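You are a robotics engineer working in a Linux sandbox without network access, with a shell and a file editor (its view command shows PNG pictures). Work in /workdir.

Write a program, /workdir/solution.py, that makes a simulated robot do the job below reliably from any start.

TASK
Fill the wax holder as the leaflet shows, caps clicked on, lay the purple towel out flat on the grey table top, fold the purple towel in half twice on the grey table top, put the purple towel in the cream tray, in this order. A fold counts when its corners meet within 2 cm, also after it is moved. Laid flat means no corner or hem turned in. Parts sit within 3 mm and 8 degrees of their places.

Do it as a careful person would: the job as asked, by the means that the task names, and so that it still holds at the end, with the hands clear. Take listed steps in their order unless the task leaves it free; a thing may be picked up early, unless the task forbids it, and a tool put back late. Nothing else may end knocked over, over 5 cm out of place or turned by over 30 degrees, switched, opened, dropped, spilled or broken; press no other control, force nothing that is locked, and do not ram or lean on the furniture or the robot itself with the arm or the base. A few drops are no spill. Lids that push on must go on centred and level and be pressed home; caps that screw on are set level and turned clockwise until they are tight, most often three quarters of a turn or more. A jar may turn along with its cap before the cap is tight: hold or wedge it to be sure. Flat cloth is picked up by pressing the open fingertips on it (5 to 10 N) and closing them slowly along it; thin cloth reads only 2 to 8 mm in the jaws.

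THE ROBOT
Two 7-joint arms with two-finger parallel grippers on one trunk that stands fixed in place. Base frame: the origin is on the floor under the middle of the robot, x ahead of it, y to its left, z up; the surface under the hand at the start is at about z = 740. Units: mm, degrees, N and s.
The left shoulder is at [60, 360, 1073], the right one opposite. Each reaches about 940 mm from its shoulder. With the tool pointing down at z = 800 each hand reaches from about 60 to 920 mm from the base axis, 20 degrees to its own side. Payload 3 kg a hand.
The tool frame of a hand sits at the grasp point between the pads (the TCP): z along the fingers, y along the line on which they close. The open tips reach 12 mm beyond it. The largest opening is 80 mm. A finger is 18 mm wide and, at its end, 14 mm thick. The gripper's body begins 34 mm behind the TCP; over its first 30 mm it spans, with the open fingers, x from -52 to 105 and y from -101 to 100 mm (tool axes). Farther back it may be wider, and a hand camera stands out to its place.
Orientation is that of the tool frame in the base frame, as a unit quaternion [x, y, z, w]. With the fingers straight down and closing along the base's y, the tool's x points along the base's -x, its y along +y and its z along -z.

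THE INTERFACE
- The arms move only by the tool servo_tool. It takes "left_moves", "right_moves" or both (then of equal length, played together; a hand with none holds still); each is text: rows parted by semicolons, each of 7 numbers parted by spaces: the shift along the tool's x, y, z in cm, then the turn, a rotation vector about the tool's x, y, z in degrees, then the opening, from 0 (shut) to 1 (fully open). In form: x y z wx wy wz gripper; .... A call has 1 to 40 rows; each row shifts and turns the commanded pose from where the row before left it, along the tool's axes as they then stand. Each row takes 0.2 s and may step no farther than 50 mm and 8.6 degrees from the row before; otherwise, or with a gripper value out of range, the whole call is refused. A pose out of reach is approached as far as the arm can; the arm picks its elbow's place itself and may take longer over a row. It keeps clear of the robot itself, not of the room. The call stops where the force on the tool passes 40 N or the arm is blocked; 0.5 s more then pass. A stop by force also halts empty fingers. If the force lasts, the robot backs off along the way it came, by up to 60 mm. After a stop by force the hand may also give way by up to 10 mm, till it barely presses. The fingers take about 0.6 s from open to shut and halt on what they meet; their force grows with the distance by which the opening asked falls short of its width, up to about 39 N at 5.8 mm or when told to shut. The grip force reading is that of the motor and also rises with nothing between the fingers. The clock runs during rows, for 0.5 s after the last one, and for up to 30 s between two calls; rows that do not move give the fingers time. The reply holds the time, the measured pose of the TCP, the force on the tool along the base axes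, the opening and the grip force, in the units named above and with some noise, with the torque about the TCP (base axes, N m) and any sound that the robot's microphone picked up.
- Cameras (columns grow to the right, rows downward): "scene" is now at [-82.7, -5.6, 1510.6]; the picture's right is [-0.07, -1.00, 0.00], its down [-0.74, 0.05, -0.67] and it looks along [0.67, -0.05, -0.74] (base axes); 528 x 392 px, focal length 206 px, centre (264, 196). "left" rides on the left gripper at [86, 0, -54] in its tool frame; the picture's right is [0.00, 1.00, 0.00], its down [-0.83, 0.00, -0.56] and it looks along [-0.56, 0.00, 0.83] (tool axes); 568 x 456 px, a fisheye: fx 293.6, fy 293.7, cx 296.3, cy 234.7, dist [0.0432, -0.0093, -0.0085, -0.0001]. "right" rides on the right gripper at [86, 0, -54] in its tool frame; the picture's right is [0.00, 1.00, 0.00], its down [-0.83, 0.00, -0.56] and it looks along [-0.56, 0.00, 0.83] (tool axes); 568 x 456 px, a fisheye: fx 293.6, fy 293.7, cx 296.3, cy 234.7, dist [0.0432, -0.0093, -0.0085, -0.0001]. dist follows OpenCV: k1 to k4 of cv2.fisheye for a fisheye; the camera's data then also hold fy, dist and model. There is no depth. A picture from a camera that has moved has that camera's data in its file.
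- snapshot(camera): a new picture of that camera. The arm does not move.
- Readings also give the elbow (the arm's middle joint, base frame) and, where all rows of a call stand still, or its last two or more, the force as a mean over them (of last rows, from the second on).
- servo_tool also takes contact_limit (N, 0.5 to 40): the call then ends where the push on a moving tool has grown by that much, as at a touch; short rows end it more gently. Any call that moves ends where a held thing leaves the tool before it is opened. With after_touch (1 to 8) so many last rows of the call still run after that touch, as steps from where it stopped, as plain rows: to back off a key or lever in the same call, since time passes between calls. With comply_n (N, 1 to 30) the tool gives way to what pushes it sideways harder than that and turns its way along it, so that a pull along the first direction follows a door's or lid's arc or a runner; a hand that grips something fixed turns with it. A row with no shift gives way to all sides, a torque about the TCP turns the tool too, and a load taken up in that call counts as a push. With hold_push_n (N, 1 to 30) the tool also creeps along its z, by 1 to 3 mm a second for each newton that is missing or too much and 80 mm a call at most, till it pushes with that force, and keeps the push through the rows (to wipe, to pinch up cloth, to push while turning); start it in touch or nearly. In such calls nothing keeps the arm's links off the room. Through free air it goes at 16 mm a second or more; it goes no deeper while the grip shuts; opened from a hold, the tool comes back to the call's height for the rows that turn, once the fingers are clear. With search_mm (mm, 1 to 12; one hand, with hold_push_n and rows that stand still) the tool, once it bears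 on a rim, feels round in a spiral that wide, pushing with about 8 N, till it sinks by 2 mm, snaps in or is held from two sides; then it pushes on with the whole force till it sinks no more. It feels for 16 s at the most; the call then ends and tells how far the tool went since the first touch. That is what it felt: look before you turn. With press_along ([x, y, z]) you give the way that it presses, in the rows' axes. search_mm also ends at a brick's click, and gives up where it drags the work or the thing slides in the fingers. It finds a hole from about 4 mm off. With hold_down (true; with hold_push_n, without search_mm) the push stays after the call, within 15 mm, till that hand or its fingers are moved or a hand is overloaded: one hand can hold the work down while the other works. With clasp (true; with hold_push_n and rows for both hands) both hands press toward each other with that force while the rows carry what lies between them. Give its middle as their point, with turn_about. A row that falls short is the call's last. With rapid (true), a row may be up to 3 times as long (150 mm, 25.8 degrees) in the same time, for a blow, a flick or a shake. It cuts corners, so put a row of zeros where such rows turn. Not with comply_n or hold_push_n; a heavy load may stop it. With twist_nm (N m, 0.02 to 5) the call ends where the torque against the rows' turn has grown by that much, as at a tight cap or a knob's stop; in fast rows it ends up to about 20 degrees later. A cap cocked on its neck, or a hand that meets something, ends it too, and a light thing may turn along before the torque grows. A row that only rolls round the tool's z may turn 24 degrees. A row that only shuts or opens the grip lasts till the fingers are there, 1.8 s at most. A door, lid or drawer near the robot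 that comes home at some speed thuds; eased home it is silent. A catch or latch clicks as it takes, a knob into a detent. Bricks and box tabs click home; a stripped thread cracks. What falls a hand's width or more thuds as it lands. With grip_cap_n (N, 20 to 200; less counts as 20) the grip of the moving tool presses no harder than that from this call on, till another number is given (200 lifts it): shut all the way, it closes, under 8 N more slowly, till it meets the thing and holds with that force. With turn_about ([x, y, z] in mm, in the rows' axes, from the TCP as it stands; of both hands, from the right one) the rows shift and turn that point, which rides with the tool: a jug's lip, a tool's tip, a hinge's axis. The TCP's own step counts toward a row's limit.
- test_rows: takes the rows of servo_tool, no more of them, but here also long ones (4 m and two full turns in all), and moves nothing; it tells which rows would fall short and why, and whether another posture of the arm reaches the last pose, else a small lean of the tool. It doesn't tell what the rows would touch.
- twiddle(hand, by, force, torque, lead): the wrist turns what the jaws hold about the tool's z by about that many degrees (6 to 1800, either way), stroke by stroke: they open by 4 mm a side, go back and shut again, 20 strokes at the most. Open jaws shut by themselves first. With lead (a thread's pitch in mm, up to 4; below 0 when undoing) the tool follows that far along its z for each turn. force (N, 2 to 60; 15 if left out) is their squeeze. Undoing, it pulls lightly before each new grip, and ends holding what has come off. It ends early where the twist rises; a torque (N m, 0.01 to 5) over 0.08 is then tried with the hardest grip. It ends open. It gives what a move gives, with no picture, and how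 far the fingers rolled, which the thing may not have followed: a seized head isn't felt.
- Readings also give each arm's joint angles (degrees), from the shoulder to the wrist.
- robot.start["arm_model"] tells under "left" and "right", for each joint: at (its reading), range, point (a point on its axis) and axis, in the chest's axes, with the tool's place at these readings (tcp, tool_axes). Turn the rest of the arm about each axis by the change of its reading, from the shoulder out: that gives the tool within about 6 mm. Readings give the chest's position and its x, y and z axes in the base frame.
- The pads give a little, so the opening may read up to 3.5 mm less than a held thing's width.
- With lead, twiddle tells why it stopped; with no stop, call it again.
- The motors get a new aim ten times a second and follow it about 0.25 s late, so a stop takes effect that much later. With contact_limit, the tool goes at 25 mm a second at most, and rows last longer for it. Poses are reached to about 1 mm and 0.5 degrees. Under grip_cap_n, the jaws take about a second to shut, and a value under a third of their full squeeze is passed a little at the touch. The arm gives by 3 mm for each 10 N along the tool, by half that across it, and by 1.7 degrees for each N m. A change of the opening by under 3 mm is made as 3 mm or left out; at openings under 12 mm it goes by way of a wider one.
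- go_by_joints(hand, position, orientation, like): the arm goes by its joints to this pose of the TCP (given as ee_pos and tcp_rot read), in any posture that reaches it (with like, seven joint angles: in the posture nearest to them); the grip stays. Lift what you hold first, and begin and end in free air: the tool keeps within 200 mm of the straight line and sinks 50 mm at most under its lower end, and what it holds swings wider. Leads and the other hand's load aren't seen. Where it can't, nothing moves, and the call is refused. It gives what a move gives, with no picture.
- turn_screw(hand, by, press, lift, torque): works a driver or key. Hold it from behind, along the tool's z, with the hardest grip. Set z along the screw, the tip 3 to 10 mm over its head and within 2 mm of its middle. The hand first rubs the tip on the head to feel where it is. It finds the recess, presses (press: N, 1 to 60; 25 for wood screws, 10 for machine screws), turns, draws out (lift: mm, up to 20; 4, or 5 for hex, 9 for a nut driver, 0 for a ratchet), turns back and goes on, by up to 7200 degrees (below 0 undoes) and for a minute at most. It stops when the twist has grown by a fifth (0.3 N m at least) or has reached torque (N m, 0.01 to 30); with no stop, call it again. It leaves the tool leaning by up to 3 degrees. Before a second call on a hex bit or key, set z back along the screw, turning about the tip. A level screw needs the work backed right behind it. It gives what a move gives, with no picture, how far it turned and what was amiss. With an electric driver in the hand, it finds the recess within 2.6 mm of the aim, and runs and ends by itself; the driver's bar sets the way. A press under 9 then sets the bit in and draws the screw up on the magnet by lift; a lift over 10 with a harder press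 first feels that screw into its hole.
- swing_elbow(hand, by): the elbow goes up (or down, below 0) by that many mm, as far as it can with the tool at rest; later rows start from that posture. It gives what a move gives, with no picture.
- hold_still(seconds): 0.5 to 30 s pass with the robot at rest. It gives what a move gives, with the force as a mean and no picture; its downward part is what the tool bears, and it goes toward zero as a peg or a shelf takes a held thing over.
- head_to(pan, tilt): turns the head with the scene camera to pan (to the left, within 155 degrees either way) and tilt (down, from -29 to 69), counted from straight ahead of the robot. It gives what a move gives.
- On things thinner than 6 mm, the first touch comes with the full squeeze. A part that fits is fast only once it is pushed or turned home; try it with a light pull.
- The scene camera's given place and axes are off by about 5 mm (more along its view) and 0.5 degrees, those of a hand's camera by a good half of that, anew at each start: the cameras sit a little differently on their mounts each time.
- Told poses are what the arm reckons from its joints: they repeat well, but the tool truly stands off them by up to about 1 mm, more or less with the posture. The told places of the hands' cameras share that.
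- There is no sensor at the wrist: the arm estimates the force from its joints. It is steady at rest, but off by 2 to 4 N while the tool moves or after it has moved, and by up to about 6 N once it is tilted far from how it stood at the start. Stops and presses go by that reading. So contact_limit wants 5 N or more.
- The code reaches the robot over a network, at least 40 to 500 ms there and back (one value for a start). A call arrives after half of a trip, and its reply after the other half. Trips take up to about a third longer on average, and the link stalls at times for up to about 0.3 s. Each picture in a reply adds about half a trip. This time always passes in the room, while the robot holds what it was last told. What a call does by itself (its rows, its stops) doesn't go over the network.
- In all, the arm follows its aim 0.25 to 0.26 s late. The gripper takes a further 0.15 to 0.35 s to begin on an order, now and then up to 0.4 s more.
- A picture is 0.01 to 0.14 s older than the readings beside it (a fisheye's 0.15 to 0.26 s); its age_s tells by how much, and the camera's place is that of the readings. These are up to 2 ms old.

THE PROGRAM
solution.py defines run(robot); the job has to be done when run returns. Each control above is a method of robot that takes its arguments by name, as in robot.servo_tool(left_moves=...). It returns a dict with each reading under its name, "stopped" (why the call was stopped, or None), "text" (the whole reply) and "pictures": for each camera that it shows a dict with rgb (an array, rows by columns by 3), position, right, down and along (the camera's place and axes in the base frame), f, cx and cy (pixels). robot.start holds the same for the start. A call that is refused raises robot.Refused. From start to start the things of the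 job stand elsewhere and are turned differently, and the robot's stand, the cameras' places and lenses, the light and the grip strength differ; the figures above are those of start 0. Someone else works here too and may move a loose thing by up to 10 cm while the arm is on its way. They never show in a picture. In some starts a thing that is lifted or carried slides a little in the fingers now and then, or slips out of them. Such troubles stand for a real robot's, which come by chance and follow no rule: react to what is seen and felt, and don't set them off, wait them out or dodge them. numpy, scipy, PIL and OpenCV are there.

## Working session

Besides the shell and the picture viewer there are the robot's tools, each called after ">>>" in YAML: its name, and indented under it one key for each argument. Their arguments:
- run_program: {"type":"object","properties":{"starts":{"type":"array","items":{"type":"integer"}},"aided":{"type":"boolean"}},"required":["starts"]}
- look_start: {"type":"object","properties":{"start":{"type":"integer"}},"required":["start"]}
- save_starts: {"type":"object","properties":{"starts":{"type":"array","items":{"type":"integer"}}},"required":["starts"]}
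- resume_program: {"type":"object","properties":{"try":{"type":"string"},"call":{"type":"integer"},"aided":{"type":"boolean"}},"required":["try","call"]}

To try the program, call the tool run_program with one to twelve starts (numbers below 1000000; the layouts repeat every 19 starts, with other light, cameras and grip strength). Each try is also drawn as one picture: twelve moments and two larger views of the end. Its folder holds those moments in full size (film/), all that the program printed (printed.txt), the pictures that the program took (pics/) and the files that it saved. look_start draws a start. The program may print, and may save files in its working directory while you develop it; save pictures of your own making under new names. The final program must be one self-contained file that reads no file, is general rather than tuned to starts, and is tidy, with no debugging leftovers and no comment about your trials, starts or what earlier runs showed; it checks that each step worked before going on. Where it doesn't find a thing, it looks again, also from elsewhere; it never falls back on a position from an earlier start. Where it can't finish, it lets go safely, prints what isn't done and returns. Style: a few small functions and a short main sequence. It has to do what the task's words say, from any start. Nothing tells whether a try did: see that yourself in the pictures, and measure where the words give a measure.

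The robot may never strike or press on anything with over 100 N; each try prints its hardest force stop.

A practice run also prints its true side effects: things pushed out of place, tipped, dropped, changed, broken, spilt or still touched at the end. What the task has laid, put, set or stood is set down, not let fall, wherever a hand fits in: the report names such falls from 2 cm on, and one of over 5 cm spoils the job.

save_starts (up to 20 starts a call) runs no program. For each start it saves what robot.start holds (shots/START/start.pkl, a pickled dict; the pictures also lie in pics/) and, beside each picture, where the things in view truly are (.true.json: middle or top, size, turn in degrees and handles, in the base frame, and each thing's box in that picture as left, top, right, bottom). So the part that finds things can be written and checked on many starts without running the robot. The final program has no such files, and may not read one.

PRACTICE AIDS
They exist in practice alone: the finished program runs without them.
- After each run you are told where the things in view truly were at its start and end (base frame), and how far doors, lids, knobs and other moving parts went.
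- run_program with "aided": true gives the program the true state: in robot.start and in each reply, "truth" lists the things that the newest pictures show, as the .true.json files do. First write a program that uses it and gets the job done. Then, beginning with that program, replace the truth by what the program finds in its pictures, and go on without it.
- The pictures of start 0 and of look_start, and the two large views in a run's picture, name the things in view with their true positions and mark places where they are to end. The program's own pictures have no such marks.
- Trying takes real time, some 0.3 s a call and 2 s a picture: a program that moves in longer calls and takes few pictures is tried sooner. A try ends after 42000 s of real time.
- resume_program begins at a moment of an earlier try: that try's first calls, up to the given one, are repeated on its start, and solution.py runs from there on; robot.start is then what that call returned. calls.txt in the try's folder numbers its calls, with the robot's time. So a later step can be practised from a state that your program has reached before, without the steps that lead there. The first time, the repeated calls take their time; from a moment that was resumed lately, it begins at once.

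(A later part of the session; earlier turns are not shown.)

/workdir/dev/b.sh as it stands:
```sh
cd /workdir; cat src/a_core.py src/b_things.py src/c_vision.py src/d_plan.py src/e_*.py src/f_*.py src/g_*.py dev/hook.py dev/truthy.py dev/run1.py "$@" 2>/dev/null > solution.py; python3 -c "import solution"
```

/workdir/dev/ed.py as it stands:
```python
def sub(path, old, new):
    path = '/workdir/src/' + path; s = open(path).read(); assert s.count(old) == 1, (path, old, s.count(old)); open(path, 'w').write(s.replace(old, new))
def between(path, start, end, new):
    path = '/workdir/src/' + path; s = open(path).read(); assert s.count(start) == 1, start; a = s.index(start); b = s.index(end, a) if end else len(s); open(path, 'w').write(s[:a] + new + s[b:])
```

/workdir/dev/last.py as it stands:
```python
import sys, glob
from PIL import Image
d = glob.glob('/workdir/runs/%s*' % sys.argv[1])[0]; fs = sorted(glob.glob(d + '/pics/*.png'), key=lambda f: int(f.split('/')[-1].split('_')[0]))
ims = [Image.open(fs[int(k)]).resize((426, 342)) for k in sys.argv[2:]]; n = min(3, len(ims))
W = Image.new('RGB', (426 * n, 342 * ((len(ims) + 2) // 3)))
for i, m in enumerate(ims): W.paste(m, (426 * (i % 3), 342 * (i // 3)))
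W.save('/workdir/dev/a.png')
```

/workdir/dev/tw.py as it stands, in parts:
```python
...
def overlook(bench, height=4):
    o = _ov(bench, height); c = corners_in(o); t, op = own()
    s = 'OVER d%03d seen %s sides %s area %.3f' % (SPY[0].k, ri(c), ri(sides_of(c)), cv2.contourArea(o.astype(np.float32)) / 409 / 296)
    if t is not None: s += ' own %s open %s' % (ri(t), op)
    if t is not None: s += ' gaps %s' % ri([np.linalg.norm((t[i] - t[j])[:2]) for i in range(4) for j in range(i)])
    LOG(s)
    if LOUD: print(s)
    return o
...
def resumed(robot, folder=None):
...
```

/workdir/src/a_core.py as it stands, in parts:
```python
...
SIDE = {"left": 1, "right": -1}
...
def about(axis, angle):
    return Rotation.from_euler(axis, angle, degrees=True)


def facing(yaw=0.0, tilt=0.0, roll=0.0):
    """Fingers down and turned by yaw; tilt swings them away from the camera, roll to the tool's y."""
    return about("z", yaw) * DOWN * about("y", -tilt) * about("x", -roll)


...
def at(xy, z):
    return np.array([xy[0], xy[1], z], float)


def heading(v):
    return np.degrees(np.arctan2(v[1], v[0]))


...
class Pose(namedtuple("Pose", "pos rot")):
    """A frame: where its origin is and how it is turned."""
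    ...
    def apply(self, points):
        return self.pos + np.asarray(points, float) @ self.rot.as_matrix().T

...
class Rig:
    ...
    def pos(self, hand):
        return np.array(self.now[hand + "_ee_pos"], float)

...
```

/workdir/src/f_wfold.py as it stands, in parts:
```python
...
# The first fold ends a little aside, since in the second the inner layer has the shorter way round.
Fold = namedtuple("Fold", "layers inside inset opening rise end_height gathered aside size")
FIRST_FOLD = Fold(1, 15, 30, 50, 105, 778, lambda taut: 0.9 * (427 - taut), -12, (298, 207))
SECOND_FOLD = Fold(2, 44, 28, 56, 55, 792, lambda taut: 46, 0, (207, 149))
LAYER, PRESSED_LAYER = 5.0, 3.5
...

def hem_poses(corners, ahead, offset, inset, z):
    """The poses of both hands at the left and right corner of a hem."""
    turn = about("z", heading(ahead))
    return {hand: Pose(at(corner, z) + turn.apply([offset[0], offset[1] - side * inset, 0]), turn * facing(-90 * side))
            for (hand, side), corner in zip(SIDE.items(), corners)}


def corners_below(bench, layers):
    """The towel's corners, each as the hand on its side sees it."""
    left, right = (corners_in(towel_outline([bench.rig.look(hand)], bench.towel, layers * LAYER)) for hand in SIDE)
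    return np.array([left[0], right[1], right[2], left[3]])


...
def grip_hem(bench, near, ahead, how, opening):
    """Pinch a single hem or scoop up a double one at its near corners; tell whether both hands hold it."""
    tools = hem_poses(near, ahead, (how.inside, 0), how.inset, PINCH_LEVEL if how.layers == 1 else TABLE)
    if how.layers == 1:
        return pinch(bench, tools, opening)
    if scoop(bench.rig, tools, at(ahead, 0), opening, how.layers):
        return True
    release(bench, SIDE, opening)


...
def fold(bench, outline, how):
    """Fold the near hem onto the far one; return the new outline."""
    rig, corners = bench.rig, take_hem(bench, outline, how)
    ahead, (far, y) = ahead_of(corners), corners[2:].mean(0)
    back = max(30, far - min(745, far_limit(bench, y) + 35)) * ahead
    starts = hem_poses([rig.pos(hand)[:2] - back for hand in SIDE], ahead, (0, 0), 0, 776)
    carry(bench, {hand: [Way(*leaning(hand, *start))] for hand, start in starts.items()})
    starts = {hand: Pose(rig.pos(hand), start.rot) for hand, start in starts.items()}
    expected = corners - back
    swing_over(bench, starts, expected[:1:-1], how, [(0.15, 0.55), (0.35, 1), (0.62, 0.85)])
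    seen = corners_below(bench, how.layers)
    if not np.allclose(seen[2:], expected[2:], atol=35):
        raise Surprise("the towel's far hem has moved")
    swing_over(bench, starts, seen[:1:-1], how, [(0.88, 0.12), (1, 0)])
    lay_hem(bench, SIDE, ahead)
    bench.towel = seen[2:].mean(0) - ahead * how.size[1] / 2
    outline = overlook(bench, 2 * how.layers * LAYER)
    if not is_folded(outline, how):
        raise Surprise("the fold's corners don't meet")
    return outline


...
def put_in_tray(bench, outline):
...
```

View /workdir/dev/a.png

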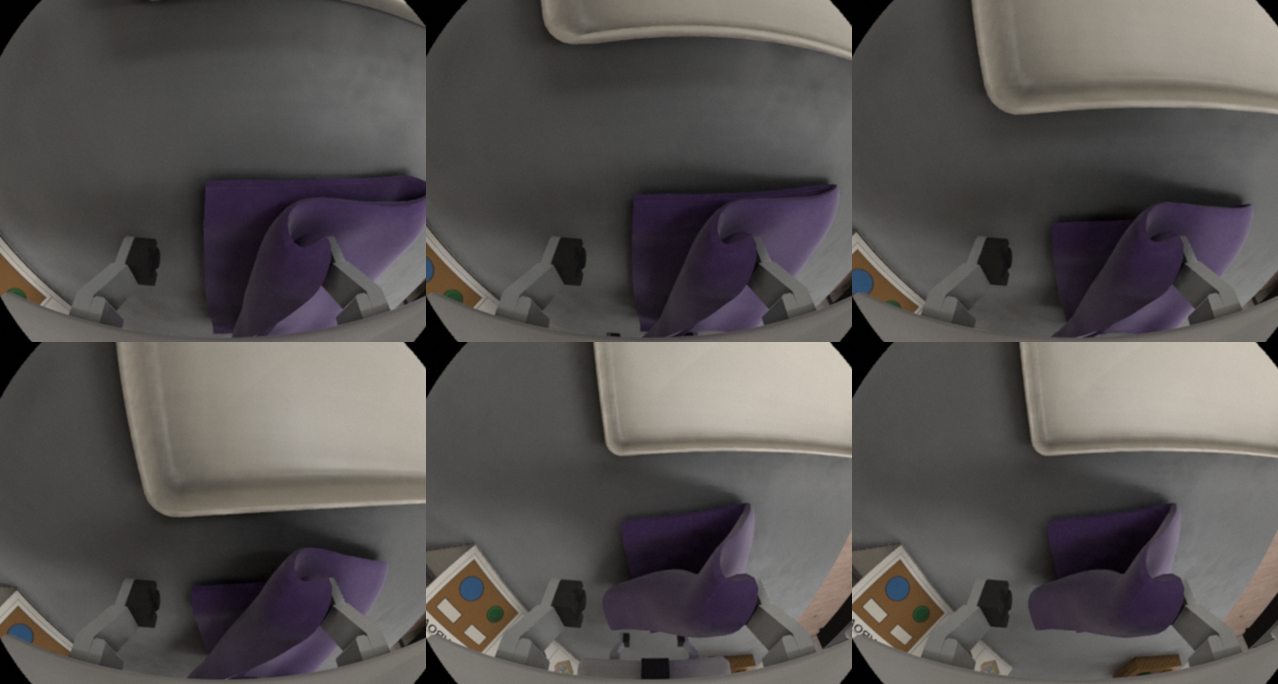

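```bash
cd /workdir && PYTHONPATH=dev python3 - <<'E'
from ed import *
between('f_wfold.py', 'def hem_poses', 'def corners_below', '''def hem_poses(corners, ahead, offset, insets, z):
    """The poses of both hands at the left and right corner of a hem."""
    turn = about("z", heading(ahead))
    return {hand: Pose(at(corner, z) + turn.apply([offset[0], offset[1] - side * inset, 0]), turn * facing(-90 * side, 3))
            for (hand, side), corner, inset in zip(SIDE.items(), corners, insets)}


''')
s = open('/workdir/src/f_wfold.py').read().replace('how.inset,', 'how.insets,').replace('inside inset opening', 'inside insets opening').replace('Fold(1, 15, 30,', 'Fold(1, 15, (30, 30),').replace('Fold(2, 44, 28,', 'Fold(2, 44, (26, 46),').replace('(0, 0), 0, 776)', '(0, 0), (0, 0), 776)')
open('/workdir/src/f_wfold.py', 'w').write(s)
sub('f_wfold.py', 'Fold = namedtuple', '# The second is gripped well in from the first crease, whose open end could catch on a fingertip.\nFold = namedtuple')
E
cat > dev/x18.py <<'E'
def run(robot):
    bench = resumed(robot, '097_start258'); rig = bench.rig; bench.towel = (rig.pos('left') + rig.pos('right'))[:2] / 2
    try: put_in_tray(bench, fold(bench, overlook(bench, 10), SECOND_FOLD))
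    except Surprise as e: print(repr(e))
E
sh dev/b.sh dev/tw.py dev/fl.py dev/x18.py
```

```text
(no output)
```

>>> resume_program:
  try: "097_start258"
  call: 396
  aided: true

```text
start 258: the program ran to its end; ended at 889 s after 85 calls; force stops 0; side effects: none; picture: runs/100_start258/film.png
truly, at the start (base frame, mm): wooden holder middle [577.0, 380.0, 757.0], turned 74.0 degrees; yellow wax cartridge middle [858.0, 294.0, 800.0], turned -14.0 degrees; pink wax cartridge middle [631.0, 234.0, 800.0], turned 77.0 degrees; green oil bottle middle [624.0, 553.0, 788.0], turned 77.0 degrees; blue talc shaker middle [530.0, 542.0, 780.0], turned -76.0 degrees; cartridge cap middle [865.0, 204.0, 753.0], turned 161.0 degrees; cartridge cap middle [693.0, 381.0, 753.0], turned 106.0 degrees; talc cap middle [780.0, 394.0, 748.0], turned -166.0 degrees; purple towel middle [600.0, 13.0, 767.0], its own corners [[545.0, -63.0, 743.0], [637.0, 16.0, 742.0], [686.0, 141.0, 756.0], [466.0, 31.0, 745.0]], 27% lying open; grey table top top [810.0, 50.0, 740.0], turned -90.0 degrees; cream tray inside top [615.0, -285.0, 744.0], turned -90.0 degrees
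truly, at the end (base frame, mm): wooden holder middle [577.0, 380.0, 757.0], turned 74.0 degrees; yellow wax cartridge middle [538.0, 355.0, 806.0], turned -106.0 degrees; pink wax cartridge middle [557.0, 424.0, 806.0], turned 74.0 degrees; green oil bottle middle [592.0, 337.0, 794.0], turned 23.0 degrees; blue talc shaker middle [613.0, 407.0, 786.0], turned 131.0 degrees; cartridge cap middle [557.0, 424.0, 859.0], turned 74.0 degrees; cartridge cap middle [538.0, 355.0, 859.0], turned 74.0 degrees; talc cap middle [613.0, 407.0, 825.0], turned 161.0 degrees; purple towel middle [648.0, -327.0, 758.0], its own corners [[739.0, -393.0, 747.0], [746.0, -382.0, 783.0], [743.0, -397.0, 757.0], [734.0, -397.0, 750.0]], 24% lying open; grey table top top [810.0, 50.0, 740.0], turned -90.0 degrees; cream tray inside top [615.0, -285.0, 744.0], turned -90.0 degrees; cream tray middle [615.0, -285.0, 754.0], turned -90.0 degrees
F2 w[5.3, 7.0] pre far[15,3] near[17,2] | L259 seen[11,4] mid[11,-2] end[-34,-23] moved[0,0] | ib,it,ot [[11,2],[6,8],[-10,5]] max 21
 turn_t ib,it,ot [[12,1],[7,6],[-8,3]] max 20 z6,13,26 [-343,-105][-178,107]
 square ib,it,ot [[2,-1],[2,5],[-11,4]] max 14 z5,12,34 [-271,-115][-121,101]
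 put_in ib,it,ot [[9,-5],[5,6],[-16,14]] max 31 z4,9,21 [-56,-107][101,106]
 square ib,it,ot [[8,-4],[4,7],[-17,9]] max 28 z4,9,22 [-54,-68][102,138]
 square ib,it,ot [[4,-5],[4,4],[-11,7]] max 19 z3,10,36 [-36,-74][113,137]
```

```bash
cd /workdir; python3 dev/last.py 100 -13 -11 -9 -6 -3 -1
```

```text
(no output)
```

View /workdir/dev/a.png

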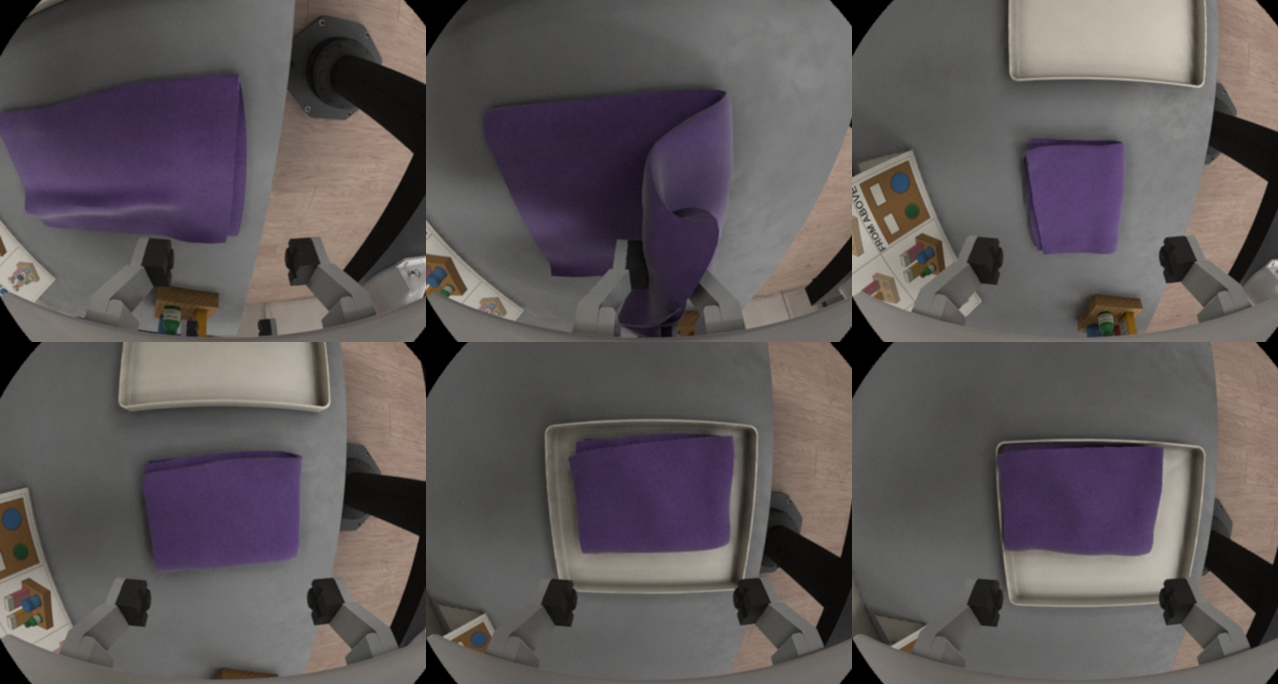

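```bash
cd /workdir && wc -l src/*.py && cat dev/b.sh dev/t.sh dev/lg.sh && cat src/a_core.py src/b_things.py
```

```text
  247 src/a_core.py
  122 src/b_things.py
  267 src/c_vision.py
  129 src/d_plan.py
  472 src/e_holder.py
   91 src/f_sight.py
  331 src/f_towel.py
  242 src/f_wfold.py
   30 src/g_main.py
 1931 total
cd /workdir; cat src/a_core.py src/b_things.py src/c_vision.py src/d_plan.py src/e_*.py src/f_*.py src/g_*.py dev/hook.py dev/truthy.py dev/run1.py "$@" 2>/dev/null > solution.py; python3 -c "import solution"
cd /workdir; cat src/a_core.py src/b_things.py src/c_vision.py src/d_plan.py src/e_*.py src/f_*.py src/g_*.py dev/data.py dev/truthy.py ${1:-/tmp/m.py} 2>/dev/null > /tmp/t_$$.py; [ $# -gt 0 ] && shift; OMP_NUM_THREADS=1 OPENBLAS_NUM_THREADS=1 python3 /tmp/t_$$.py "$@"
# usage: lg.sh run from to
awk -v a=$2 -v b=$3 '/^[0-9]+ /{n=$1} n>=a && n<=b' /workdir/runs/$1/log.txt | grep -v "snapshot\|hold_still\|^  hem\|# look" | sed 's/ j\[[^]]*\]//g; s/servo_tool //; s/: the force on the tool changed.*//; s/\.[0-9]//g' | cut -c1-${W:-170}
"""Fill the wax holder, then lay the towel flat, fold it twice and put it in the tray.

Lengths are in mm and angles in degrees, in the robot's base frame.
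"""
from collections import namedtuple
from contextlib import contextmanager
from functools import lru_cache
from itertools import product

import cv2
import numpy as np
from scipy import ndimage
from scipy.spatial import cKDTree
from scipy.spatial.transform import Rotation

TABLE = 740.0
TABLE_SIZE = np.array([730.0, 1380.0])
ABOVE_PARTS = 884.0
HIGH = 1060.0  # the fingers clear all that stands on the table
UP = np.array([0.0, 0.0, 1.0])
DOWN = Rotation.from_quat([0, 1, 0, 0])
SIDE = {"left": 1, "right": -1}
OTHER = {"left": "right", "right": "left"}
SHOULDER = {hand: np.array([60.0, 360.0 * side, 1073.0]) for hand, side in SIDE.items()}
PLAIN_POSTURE = [0, 0, 0, 130, 0, 55, 0]
WRIST_RADIUS = 78.0
LEAST_REACH = 222.0  # from the shoulder to the wrist, with the elbow all but fully bent


class Failed(Exception):
    """A step that could not be done."""


class Surprise(Exception):
    """Something is not as it was last seen; a fresh look may put it right."""


@contextmanager
def looking_again():
    """Give up the steps in hand at a surprise, and say why."""
    try:
        yield
    except Surprise as surprise:
        print("looking again:", surprise)


# ---------------------------------------------------------------- geometry

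def about(axis, angle):
    return Rotation.from_euler(axis, angle, degrees=True)


def facing(yaw=0.0, tilt=0.0, roll=0.0):
    """Fingers down and turned by yaw; tilt swings them away from the camera, roll to the tool's y."""
    return about("z", yaw) * DOWN * about("y", -tilt) * about("x", -roll)


def unit(v):
    return np.asarray(v, float) / (np.linalg.norm(v) + 1e-12)


def at(xy, z):
    return np.array([xy[0], xy[1], z], float)


def heading(v):
    return np.degrees(np.arctan2(v[1], v[0]))


def wrap(angle, period=360.0):
    return (angle + period / 2) % period - period / 2


class Pose(namedtuple("Pose", "pos rot")):
    """A frame: where its origin is and how it is turned."""

    def __mul__(self, other):
        return Pose(self.apply(other.pos), self.rot * other.rot)

    def apply(self, points):
        return self.pos + np.asarray(points, float) @ self.rot.as_matrix().T

    def inv(self):
        return Pose(-self.rot.inv().apply(self.pos), self.rot.inv())

    def raised(self, by):
        return Pose(self.pos + by * UP, self.rot)

    def near(self, other, distance, angle):
        return (np.linalg.norm(self.pos - other.pos) < distance
                and np.degrees((self.rot.inv() * other.rot).magnitude()) < angle)

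    def tilt(self):
        return np.degrees(np.arccos(np.clip(self.rot.apply(UP)[2], -1, 1)))


def standing(x, y, yaw=0.0, z=TABLE):
    return Pose(np.array([x, y, z], float), about("z", yaw))


def lying(pose):
    return bool(45 < pose.tilt() < 135)


def nudge(change):
    """The frame for a shift in mm and a turn in degrees."""
    return Pose(np.array(change[:3], float), Rotation.from_rotvec(change[3:], degrees=True))


def lean_and_yaw(hand, pos, rot):
    """Split an orientation into a lean and the yaw that lies within the wrist's range."""
    axis = rot.apply(UP)
    lean = np.cross(-UP, axis)
    lean *= np.arctan2(np.linalg.norm(lean), -axis[2]) / (np.linalg.norm(lean) + 1e-12)
    yaw = heading((Rotation.from_rotvec(-lean) * rot).apply([-1, 0, 0]))
    middle = heading(pos - SHOULDER[hand]) - 45 * SIDE[hand]
    return lean, middle + wrap(yaw - middle)


# ---------------------------------------------------------------- arms

Way = namedtuple("Way", "pos rot opening", defaults=(None, None, None))


def wrist_of(hand, tool):
    """Where the wrist is for a pose of the tool, counted from the shoulder."""
    axis, offset = tool.rot.apply(UP), tool.pos - SHOULDER[hand]
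    return offset - 207 * axis - 88 * unit(np.cross(axis, np.cross(UP, offset)))


def uncramped(hand, way):
    """A way, shifted away from the shoulder if the elbow can't bend enough for it."""
    wrist = wrist_of(hand, way)
    short = np.sqrt(max(0, LEAST_REACH ** 2 - wrist[2] ** 2)) - np.linalg.norm(wrist[:2])
    return way._replace(pos=way.pos + max(0, short) * unit(at(wrist, 0)))


def path(hand, start, ways, step, turn, least_rows=1):
    """Poses, one for each row, that lead from the start through the ways."""
    poses = [start]
    for way in ways:
        last = poses[-1]
        way = Way(*(old if new is None else new for old, new in zip(last, way)))
        lean, yaw = lean_and_yaw(hand, last.pos, last.rot)
        to_lean, to_yaw = lean_and_yaw(hand, way.pos, way.rot)
        angle = abs(to_yaw - yaw) + np.degrees(np.linalg.norm(to_lean - lean))
        rows = int(np.ceil(max(np.linalg.norm(way.pos - last.pos) / step, angle / turn, least_rows)))
        for s in np.arange(1, rows + 1) / rows:
            rot = Rotation.from_rotvec(lean + s * (to_lean - lean)) * facing(yaw + s * (to_yaw - yaw))
            poses.append(Way(last.pos + s * (way.pos - last.pos), rot, way.opening))
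    return poses[1:]


class Rig:
    """The robot, with its latest readings and the corrections for its hand cameras."""

    def __init__(self, robot):
        self.robot = robot
        self.now = robot.start
        self.opening = {hand: self.width(hand) for hand in SIDE}
        self.mount = {hand: np.zeros(6) for hand in SIDE}

    def pos(self, hand):
        return np.array(self.now[hand + "_ee_pos"], float)

    def rot(self, hand):
        return Rotation.from_quat(self.now[hand + "_tcp_rot"])

    def width(self, hand):
        return self.now[hand + "_grip_width"]

    def holds(self, hand):
        """Whether the jaws were told to shut and have something between them."""
        return self.opening[hand] == 0 and 0.8 < self.width(hand) < 50

    def tool(self, hand):
        return Pose(self.pos(hand), self.rot(hand))

    def heard(self, sound):
        return any(line.startswith("heard") and sound in line for line in self.now["text"].splitlines())

    def wait(self, seconds):
        self.now = self.robot.hold_still(seconds=seconds)

    def look(self, hand):
        self.wait(0.5)
        picture = self.robot.snapshot(camera=hand)["pictures"][hand]
        return View(picture, self.tool(hand), self.width(hand), self.mount[hand])

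    def paths(self, ways, step, turn):
        """For each hand the poses that lead through its ways; the hands arrive at each way together."""
        poses = {hand: [Way(*self.tool(hand), self.opening[hand])] for hand in ways}
        for stops in zip(*ways.values()):
            rows = max(len(path(hand, poses[hand][-1], [stop], step, turn)) for hand, stop in zip(ways, stops))
            for hand, stop in zip(ways, stops):
                poses[hand] += path(hand, poses[hand][-1], [stop], step, turn, rows)
        return {hand: [uncramped(hand, pose) for pose in poses[hand][1:]] for hand in ways}

    def rows(self, hand, poses):
        pos, rot, rows = self.pos(hand), self.rot(hand), []
        for pose in poses:
            shift = rot.inv().apply(pose.pos - pos) / 10
            turn = (rot.inv() * pose.rot).as_rotvec(degrees=True)
            rows.append(" ".join("%.4f" % v for v in (*shift, *turn, np.clip(pose.opening / 80, 0, 1))))
            pos, rot = pose.pos, pose.rot
        return "; ".join(rows)

    def move(self, ways, step=34, turn=8, **limits):
        """Play the ways of one or both hands; tell whether all of them were reached."""
        goals = self.paths(ways, step, turn)
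        for first in range(0, max(map(len, goals.values())), 40):
            part = {hand: poses[first:first + 40] for hand, poses in goals.items()}
            self.now = self.robot.servo_tool(
                **{hand + "_moves": self.rows(hand, part[hand]) for hand in part}, **limits)
            self.opening.update({hand: part[hand][-1].opening for hand in part})
            if self.now["stopped"] or not all(self.tool(hand).near(part[hand][-1], 8, 4) for hand in part):
                return False
        return True

    def stay(self, hands, opening=None, rows=1, **limits):
        """Rows that stand still, to work the jaws or to press."""
        for hand in hands:
            self.opening[hand] = self.opening[hand] if opening is None else opening
        self.now = self.robot.servo_tool(**{
            hand + "_moves": "; ".join(["0 0 0 0 0 0 %.4f" % min(self.opening[hand] / 80, 1)] * rows)
            for hand in hands}, **limits)
        return not self.now["stopped"]

    def can(self, hand, ways):
        """Whether the arm could follow the ways from its present posture."""
        rows = self.rows(hand, self.paths({hand: ways}, 400, 90)[hand])
        try:
            return "fall short" not in self.robot.test_rows(**{hand + "_moves": rows})["text"]
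        except self.robot.Refused:
            return False

    def wound(self, hand, allowed=30):
        """Whether the elbow has wandered far from its plain posture, or the wrist has turned over."""
        joints = self.now[hand + "_joint angles"]
        return abs(joints[2]) > allowed or abs(joints[4]) > 100

    def unwind(self, hand):
        try:
            self.now = self.robot.go_by_joints(hand=hand, position=self.pos(hand).tolist(), like=PLAIN_POSTURE,
                                               orientation=self.rot(hand).as_quat().tolist())
        except self.robot.Refused:
            pass


# ---------------------------------------------------------------- things

def box(length, width, x=0.0, y=0.0):
    return np.array([[1, 1], [-1, 1], [-1, -1], [1, -1]]) * [length / 2, width / 2] + [x, y]


def disc(diameter, x=0.0, y=0.0):
    angles = np.radians(np.arange(0, 360, 11.25))
    return np.c_[np.cos(angles), np.sin(angles)] * diameter / 2 + [x, y]


def between(start, end, spacing):
    count = int(np.ceil(np.linalg.norm(end - start) / spacing))
    return start + (np.arange(count)[:, None] + 0.5) / count * (end - start)


class Solid:
    """A convex body of one colour, drawn between an outline at its foot and one at its top."""

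    def __init__(self, colour, outline, foot, top, taper=(1, 1), lean=0):
        self.colour, self.outline, self.foot, self.top, self.taper = colour, outline, foot, top, taper
        count, middle = len(outline), outline.mean(0)
        low = np.c_[outline, [foot] * count]
        high = np.c_[middle + (outline - middle) * taper + [lean, 0], [top] * count]
        walls = np.cross(np.roll(low, -1, 0) - low, high - low)
        self.normals = np.r_[walls / np.linalg.norm(walls, axis=1)[:, None], [-UP, UP]]
        self.offsets = (self.normals * np.r_[low, low[:1], high[:1]]).sum(1)
        self.corners = np.r_[low, high]
        edges = [edge for i in range(count) for edge in (
            (low[i - 1], low[i], (i - 1) % count, count), (high[i - 1], high[i], (i - 1) % count, count + 1),
            (low[i], high[i], (i - 1) % count, i))]
        spacing = max(4, np.ptp(outline) / 50)
        marks = [(point, a, b) for start, end, a, b in edges for point in between(start, end, spacing)]
        self.marks = np.array([mark[0] for mark in marks])
        self.faces = np.array([mark[1:] for mark in marks])

    def shifted(self, by):
        return Solid(self.colour, self.outline + by[:2], self.foot + by[2], self.top + by[2], self.taper)

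    def depth(self, points):
        """How far the points lie inside."""
        return (self.offsets - points @ self.normals.T).min(-1)

    def blocks(self, eye, points):
        """Whether the body stands between the eye and each point."""
        rate = (points - eye) @ self.normals.T
        share = (self.offsets - 0.3 - self.normals @ eye) / np.where(abs(rate) < 1e-9, 1e-9, rate)
        return np.where(rate < 0, share, 0).max(1) < np.where(rate > 0, share, 1).min(1).clip(max=1)


class Kind:
    """A sort of thing: its solids, the heights to grip it at and the other ways it may lie."""

    def __init__(self, name, solids, grips=(), falls=()):
        self.name, self.solids, self.grips = name, solids, grips
        self.hollow, self.in_shade = name.endswith("cap"), self
        self.height = max(solid.top for solid in solids)
        self.round = len(solids[0].outline) > 4
        self.spins = range(0, 360, 15 if self.round else 180)
        self.skin = thinned(np.concatenate([np.r_[s.corners, s.marks, faces_of(s)] for s in solids]))
        self.middle = self.height / 2 * UP
        self.rests = [standing(0, 0)] + [self.resting(rot) for rot in falls]

    def resting(self, rot):
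        return Pose(at(-rot.apply(self.solids[0].corners.mean(0)), TABLE - rot.apply(self.skin)[:, 2].min()), rot)


def faces_of(solid):
    """Points spread over the walls of a solid."""
    low, high = np.split(solid.corners, 2)
    rings = [low + s * (high - low) for s in np.linspace(0, 1, int((solid.top - solid.foot) / 14) + 2)]
    return np.concatenate([between(ring[i - 1], ring[i], 14) for ring in rings for i in range(len(ring))])


def thinned(points):
    return points[np.sort(np.unique(np.round(points / 7), axis=0, return_index=True)[1])]


def cartridge(colour):
    solids = [Solid(colour, box(43.4, 22.6), 0.3, 100), Solid("white", box(39.5, 18), 100, 114),
              Solid(colour, box(34, 11), 114, 120, (1, 0.6))]
    return Kind(colour + " cartridge", solids, (93, 99), (ON_FACE, ON_SIDE))


ON_FACE, ON_SIDE, UPSIDE_DOWN = about("x", 90), about("y", 90), about("x", 180)
HOLES = [box(46.4, 25.4, -36, 32), box(46.4, 25.4, 36, 32), disc(36.4, -36, -26), disc(46.4, 36, -26)]
HOLDER = Kind("holder", [Solid("wood", box(148, 124), 0, 34)] + [Solid("dark", hole, 33, 34) for hole in HOLES])
YELLOW, PINK = cartridge("yellow"), cartridge("pink")
TALC = Kind("talc shaker", [Solid("blue", disc(44), 1.5, 70), Solid("white", disc(37.5), 70, 81)], (60, 66, 83), (ON_FACE,))
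OIL = Kind("oil bottle", [Solid("green", disc(33.5), 1.5, 64), Solid(None, disc(33.5), 64, 80, (0.5, 0.5)),
                          Solid("green", disc(20), 80, 96)], (92,), (ON_FACE,))
TALC_CAP = Kind("talc cap", [Solid("blue", disc(44), 0, 16.5)], (14,), (ON_FACE,))
CAP = Kind("cartridge cap", [Solid("white", box(44, 23), 0, 26)], (16, 19), (ON_FACE, ON_SIDE))
CAP.in_shade = Kind("cartridge cap", [Solid("shaded", box(44, 23), 0, 26)])
CAP.rim = Kind("rim", [Solid("rim", box(42.5, 21.5), 0, 26)])
CAP.rim.rests = [CAP.resting(UPSIDE_DOWN)]
TALC_CAP.rim = Kind("rim", [Solid("rim", disc(42.5), 0, 16.5)])
TRAY = Kind("tray", [Solid("white", box(275, 235), 0, 28)])
LEAFLET = Kind("leaflet", [Solid("white", box(193, 420), 0, 265, (0.02, 1), 54)])

# The leaflet's steps: each part with its place in the holder's frame.
STEPS = [(YELLOW, (-36, 32, 6)), (PINK, (36, 32, 6)), (TALC, (36, -26, 6)), (OIL, (-36, -26, 6)),
         (TALC_CAP, (36, -26, 76)), (CAP, (-36, 32, 106)), (CAP, (36, 32, 106))]

# The hand as boxes (lowest corner, highest corner) in the tool frame: palm, back, camera, wrist.
BODY = np.array([[[-22, -102, -112], [22, 102, -34]], [[-52, -18, -86], [0, 18, -44]],
                 [[0, -22, -100], [106, 22, -37]], [[-55, -90, -230], [55, 90, -104]]], float)


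def fingers(opening):
    half = opening / 2
    one = np.array([[[-9, half, -6], [9, half + 14, 12]], [[-11, half + 4, -34], [11, half + 27, -6]]])
    return np.concatenate([one, np.sort(one * [1, -1, 1], axis=1)])


def block(low, high):
    return Solid(None, box(*(high - low)[:2], *(high + low)[:2] / 2), low[2], high[2])


HAND = Kind("hand", [block(low - 8, high + 8) for low, high in BODY])
```

```bash
cd /workdir && cat src/f_wfold.py src/g_main.py
```

```text
# ---------------------------------------------------------------- folding

# How to fold: the layers taken, the grip (from the hem, from the sides, opening), the arc, and the size it leaves.
# The hands stop short by what their jaws have gathered, which for a pinch shows in the length that is drawn taut.
# The first fold ends a little aside, since in the second the inner layer has the shorter way round.
# The second is gripped well in from the first crease, whose open end could catch on a fingertip.
Fold = namedtuple("Fold", "layers inside insets opening rise end_height gathered aside size")
FIRST_FOLD = Fold(1, 15, (30, 30), 50, 105, 778, lambda taut: 0.9 * (427 - taut), -12, (298, 207))
SECOND_FOLD = Fold(2, 44, (26, 46), 56, 55, 792, lambda taut: 46, 0, (207, 149))
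LAYER, PRESSED_LAYER = 5.0, 3.5
SQUEEZED = (137, 193)  # from a wall to the fingertips that push the folded towel against it


def hem_poses(corners, ahead, offset, insets, z):
    """The poses of both hands at the left and right corner of a hem."""
    turn = about("z", heading(ahead))
    return {hand: Pose(at(corner, z) + turn.apply([offset[0], offset[1] - side * inset, 0]), turn * facing(-90 * side, 3))
            for (hand, side), corner, inset in zip(SIDE.items(), corners, insets)}


def corners_below(bench, layers):
    """The towel's corners, each as the hand on its side sees it."""
    left, right = (corners_in(towel_outline([bench.rig.look(hand)], bench.towel, layers * LAYER)) for hand in SIDE)
    return np.array([left[0], right[1], right[2], left[3]])


def astride(pin, inward, opening, layers):
    """The way that has the inner fingertip at a place on the folded towel and the outer one on the table beside it."""
    lean = Rotation.from_rotvec(np.arcsin(layers * PRESSED_LAYER / (max(opening, 34) + 14)) * np.cross(inward, UP))
    tip = at(pin.pos, pin.pos[2] + layers * PRESSED_LAYER)
    return Way(tip + lean.apply(12 * UP - max(opening, 16) / 2 * inward), lean * pin.rot, opening)


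def scoop(rig, pins, inward, opening, layers):
    """Pin the towel with one finger and gather its edge with the other; tell whether all hands hold all layers."""
    def stances(openings, lift=0):
        return {hand: [astride(pin.raised(lift), inward, one, layers) for one in openings] for hand, pin in pins.items()}

    if not rig.move(stances([opening], 25)):
        raise Surprise("the towel's edge can't be reached")
    rig.move(stances([opening]), step=5, contact_limit=10)
    rig.stay(pins, rows=4, hold_push_n=9)
    pins = {hand: pins[hand].raised(rig.pos(hand)[2] - way.pos[2]) for hand, (way,) in stances([opening]).items()}
    rig.move(stances([*range(opening - 4, 19, -4), 0]), hold_push_n=9)
    rig.stay(pins, 0)
    return min(map(rig.width, pins)) > 2 + 1.8 * layers


def grip_hem(bench, near, ahead, how, opening):
    """Pinch a single hem or scoop up a double one at its near corners; tell whether both hands hold it."""
    tools = hem_poses(near, ahead, (how.inside, 0), how.insets, PINCH_LEVEL if how.layers == 1 else TABLE)
    if how.layers == 1:
        return pinch(bench, tools, opening)
    if scoop(bench.rig, tools, at(ahead, 0), opening, how.layers):
        return True
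    release(bench, SIDE, opening)


def take_hem(bench, outline, how):
    """Take the near hem at both ends, with a close look before each try; return the towel's corners."""
    for opening in how.opening + 4 * np.arange(4):
        corners = corners_in(outline)
        above = hem_poses(corners[:2], ahead_of(corners), (15, 0), how.insets, 880)
        bench.rig.move({hand: [Way(*tool, opening)] for hand, tool in above.items()})
        near = corners_below(bench, how.layers)[:2]
        if np.allclose(near, corners[:2], atol=15) and grip_hem(bench, near, ahead_of(corners), how, opening):
            return corners
        outline = overlook(bench, how.layers * LAYER)
    raise Surprise("the towel's hem can't be taken")


def swing_over(bench, starts, far_corners, how, arc):
    """Carry the hem along a part of an arc to the far corners, given in shares of its length and its height."""
    ahead = unit(far_corners[0] - far_corners[1])[::-1] * [1, -1]
    short = [how.gathered((corner - starts[hand].pos[:2]) @ ahead) - SIDE[hand] * how.aside / 3
             for hand, corner in zip(SIDE, far_corners)]
    ends = hem_poses(far_corners - np.outer(short, ahead), ahead, (0, how.aside), how.insets, how.end_height)
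    ways = {hand: [] for hand in SIDE}
    for hand, (share, height) in product(SIDE, arc):
        start, end = starts[hand], ends[hand]
        pos = start.pos + share * (end.pos - start.pos) + height * how.rise * UP
        turn = Rotation.from_rotvec(share * (end.rot * start.rot.inv()).as_rotvec())
        ways[hand].append(Way(*leaning(hand, pos, turn * start.rot)))
    if not carry(bench, ways, step=20):
        raise Surprise("the hem can't be carried over")


def lay_hem(bench, hands, onward):
    """Press the held edge down and open the jaws, the trailing finger at rest on the towel, for it to fall flat."""
    rig = bench.rig
    rig.stay(hands, rows=5, hold_push_n=6)
    stops = [(opening, 0) for opening in (26, 37, 48, 59, 70, 70, 70, 70)] + [(70, 90)]
    rig.move({hand: [Way(rig.pos(hand) + at((opening - rig.width(hand)) / 2 * onward, lift), opening=opening)
                     for opening, lift in stops] for hand in hands}, step=15)


def is_folded(outline, how):
    """Whether an outline has the size that a true fold leaves, and is about as full."""
    sides = np.sort(sides_of(corners_in(outline)))
    return area_of(outline) > 0.46 / how.layers and np.allclose(sides, sorted(how.size * 2), atol=14)


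def fold(bench, outline, how):
    """Fold the near hem onto the far one; return the new outline."""
    rig, corners = bench.rig, take_hem(bench, outline, how)
    ahead, (far, y) = ahead_of(corners), corners[2:].mean(0)
    back = max(30, far - min(745, far_limit(bench, y) + 35)) * ahead
    starts = hem_poses([rig.pos(hand)[:2] - back for hand in SIDE], ahead, (0, 0), (0, 0), 776)
    carry(bench, {hand: [Way(*leaning(hand, *start))] for hand, start in starts.items()})
    starts = {hand: Pose(rig.pos(hand), start.rot) for hand, start in starts.items()}
    expected = corners - back
    swing_over(bench, starts, expected[:1:-1], how, [(0.15, 0.55), (0.35, 1), (0.62, 0.85)])
    seen = corners_below(bench, how.layers)
    if not np.allclose(seen[2:], expected[2:], atol=35):
        raise Surprise("the towel's far hem has moved")
    swing_over(bench, starts, seen[:1:-1], how, [(0.88, 0.12), (1, 0)])
    lay_hem(bench, SIDE, ahead)
    bench.towel = seen[2:].mean(0) - ahead * how.size[1] / 2
    outline = overlook(bench, 2 * how.layers * LAYER)
    if not is_folded(outline, how):
        raise Surprise("the fold's corners don't meet")
    return outline


def spin(bench, outline):
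    """Press on the folded towel with the open right hand and turn it, its open edge to the left; return its outline."""
    corners, (x, y) = corners_in(outline), bench.place
    start = Pose(at(corners.mean(0), PINCH_LEVEL + 7), facing(heading(ahead_of(corners))))
    right, left = lane_of(bench)
    roomy = np.array([x + 170, max(y, right + 187)])
    bench.towel = np.array([max(roomy[0], min(590, far_limit(bench, y) - 135)), min(roomy[1], left - 215)])
    bench.use("right")
    slide(bench, {"right": start}, {"right": [Way(roomy, start.rot), Way(roomy, facing(108)), Way(bench.towel, facing(95))]})
    bench.park("right")
    outline = overlook(bench, 2 * LAYER)
    if not np.allclose(sides_of(corners_in(outline)), FIRST_FOLD.size[::-1] * 2, atol=25):
        raise Surprise("the folded towel did not turn")
    return outline


def see_stack(bench):
    """Look down on the twice folded towel; return its outline."""
    view = bench.look_from(leaning("right", at(bench.towel, 960), facing(90, -20)))
    outline = towel_outline([view], bench.towel, 4 * LAYER)
    bench.towel = outline.mean(0)
    return outline


def square_up(bench, outline, axis, wall):
    """Push the towel by its fold against a wall of the tray, which evens up the layers; return its outline."""
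    rig, frame, toward, points = bench.rig, tray_frame(bench), np.eye(2)[axis], from_tray(bench, outline)
    start = np.where(toward, points.min(0) - 14, points.mean(0) + 8)
    end = np.where(toward, wall - SQUEEZED[axis], start)
    rot = leaning("right", frame.apply(at(start, 20)), frame.rot * facing(180 - 90 * axis), 30).rot
    low = 3 + TRAY_FLOOR * (wall > 0) - rot.apply(corners_of(fingers(0)))[:, 2].min()

    def ways(*stops):
        return {"right": [Way(frame.apply(at(*stop)), rot, 80 - 20 * axis) for stop in stops]}

    if rig.move(ways((start, 110), (start, 50))):
        rig.move(ways((start, low)), step=5, contact_limit=6)
        if rig.pos("right")[2] < TABLE + low + 4:
            rig.move(ways((end, low)), step=5, contact_limit=10)
            rig.move(ways((end - 25 * toward, low + 1)), step=8)
    rig.move({"right": [Way(at(rig.pos("right"), 850))]}, step=15)
    return see_stack(bench)


def turn_to_tray(bench, outline):
    """Slide the twice folded towel beside the tray, its open side toward it; return its outline."""
    corners, frame = corners_in(outline), tray_frame(bench)
    start = Pose(at(corners.mean(0), PINCH_LEVEL + 14), facing(heading(ahead_of(corners)) + 90))
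    beside = frame.apply([-TRAY_HALF[0] - 140, 0, 0])
    clear = np.array([beside[0], max(beside[1], start.pos[1])])
    slide(bench, {"right": start}, {"right": [Way(clear, start.rot), Way(beside, frame.rot * facing(90))]})
    bench.towel = beside[:2]
    return see_stack(bench)


def draw_flat(bench):
    """Open the right hand with its outer finger at rest, so that the inner one draws the gathered edge flat."""
    rig = bench.rig
    rig.stay(["right"], rows=4, hold_push_n=5)
    ways = [Way(rig.tool("right").apply([0, by, 0]), opening=min(80, 20 + 2 * by)) for by in range(2, 37, 2)]
    rig.move({"right": ways}, hold_push_n=5)
    rig.move({"right": [Way(rig.pos("right") + 90 * UP)]}, step=15)


def gather(bench, outline):
    """Take the folded towel by its hems with the right hand; tell whether all layers are held."""
    rig, corners = bench.rig, corners_in(outline)
    turn = about("z", heading(ahead_of(corners)))
    rig.move({"right": [Way(at(corners[2], 895) + turn.apply([-36, 48, 0]), turn * facing(90), 80)]})
    corner = corners_in(towel_outline([rig.look("right")], bench.towel, 3 * LAYER))[2]
    if not np.allclose(corner, corners[2], atol=15):
        return False
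    if scoop(rig, {"right": Pose(at(corner, TABLE) + turn.apply([-76, 48, 0]), turn * facing(90))}, -turn.apply(AHEAD), 80, 4):
        return True
    rig.move({"right": [Way(rig.pos("right") + 8 * UP, turn * facing(90))]})
    draw_flat(bench)


def lay_in_tray(bench):
    """Lift the gathered towel and trail it into the tray."""
    frame, start = tray_frame(bench), bench.rig.pos("right")
    lift = [Way(at(start - inward * AHEAD, z)) for inward, z in ((5, 805), (60, 905), (120, 990))]
    lay = [Way(*leaning("right", at(frame.apply([40, 105 - inward, 0]), z), frame.rot * facing(180)))
           for inward, z in ((170, 990), (170, 905), (110, 850), (50, 805), (0, 776))]
    carry(bench, {"right": lift + lay}, turn=6)
    draw_flat(bench)
    bench.towel = bench.tray.pos[:2]


def put_in_tray(bench, outline):
    find_tray(bench)
    outline = square_up(bench, turn_to_tray(bench, outline), 0, -TRAY_HALF[0])
    for _ in range(3):
        if gather(bench, outline):
            lay_in_tray(bench)
        outline = see_stack(bench)
        if not is_folded(outline, SECOND_FOLD):
            raise Surprise("the towel has come unfolded")
        if within_rim(bench, outline).min() > -3:
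            for axis in (1, 0):
                outline = square_up(bench, outline, axis, TRAY_HALF[axis] - 3)
            return
    raise Surprise("the towel is not in the tray")


def put_towel_away(bench):
    bench.towel = bench.cloth[:, :2].mean(0)
    bench.cloth = bench.cloth[:0]
    bench.place = towel_place(bench)
    for _ in range(3):
        with looking_again():
            outline = fold(bench, lay_flat(bench), FIRST_FOLD)
            outline = fold(bench, spin(bench, outline), SECOND_FOLD)
            return put_in_tray(bench, outline)
        lay_down(bench)
    raise Failed("the towel is not folded and in the tray")


# ---------------------------------------------------------------- the job

def leave(bench):
    """Put down what is still held and take both hands clear."""
    with looking_again():
        if bench.hold:
            bench.use(bench.hold.hand)
            for spot in free_spots(bench, bench.hold.part, bench.hand)[:1]:
                set_on_table(bench, Pose(at(spot, TABLE), bench.tool().rot))
        lay_down(bench)
        for hand in SIDE:
            bench.park(hand)


def run(robot):
    bench = Bench(Rig(robot))
    to_do = ["fill the wax holder", "lay out and fold the towel and put it in the tray"]
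    try:
        survey(bench, calibrate=True)
        calibrate_right(bench)
        find_tray(bench)
        fill_holder(bench)
        del to_do[0]
        put_towel_away(bench)
        print("done")
    except (Failed, Surprise) as trouble:
        print("%s; not done: %s" % (trouble, "; ".join(to_do)))
    leave(bench)
```

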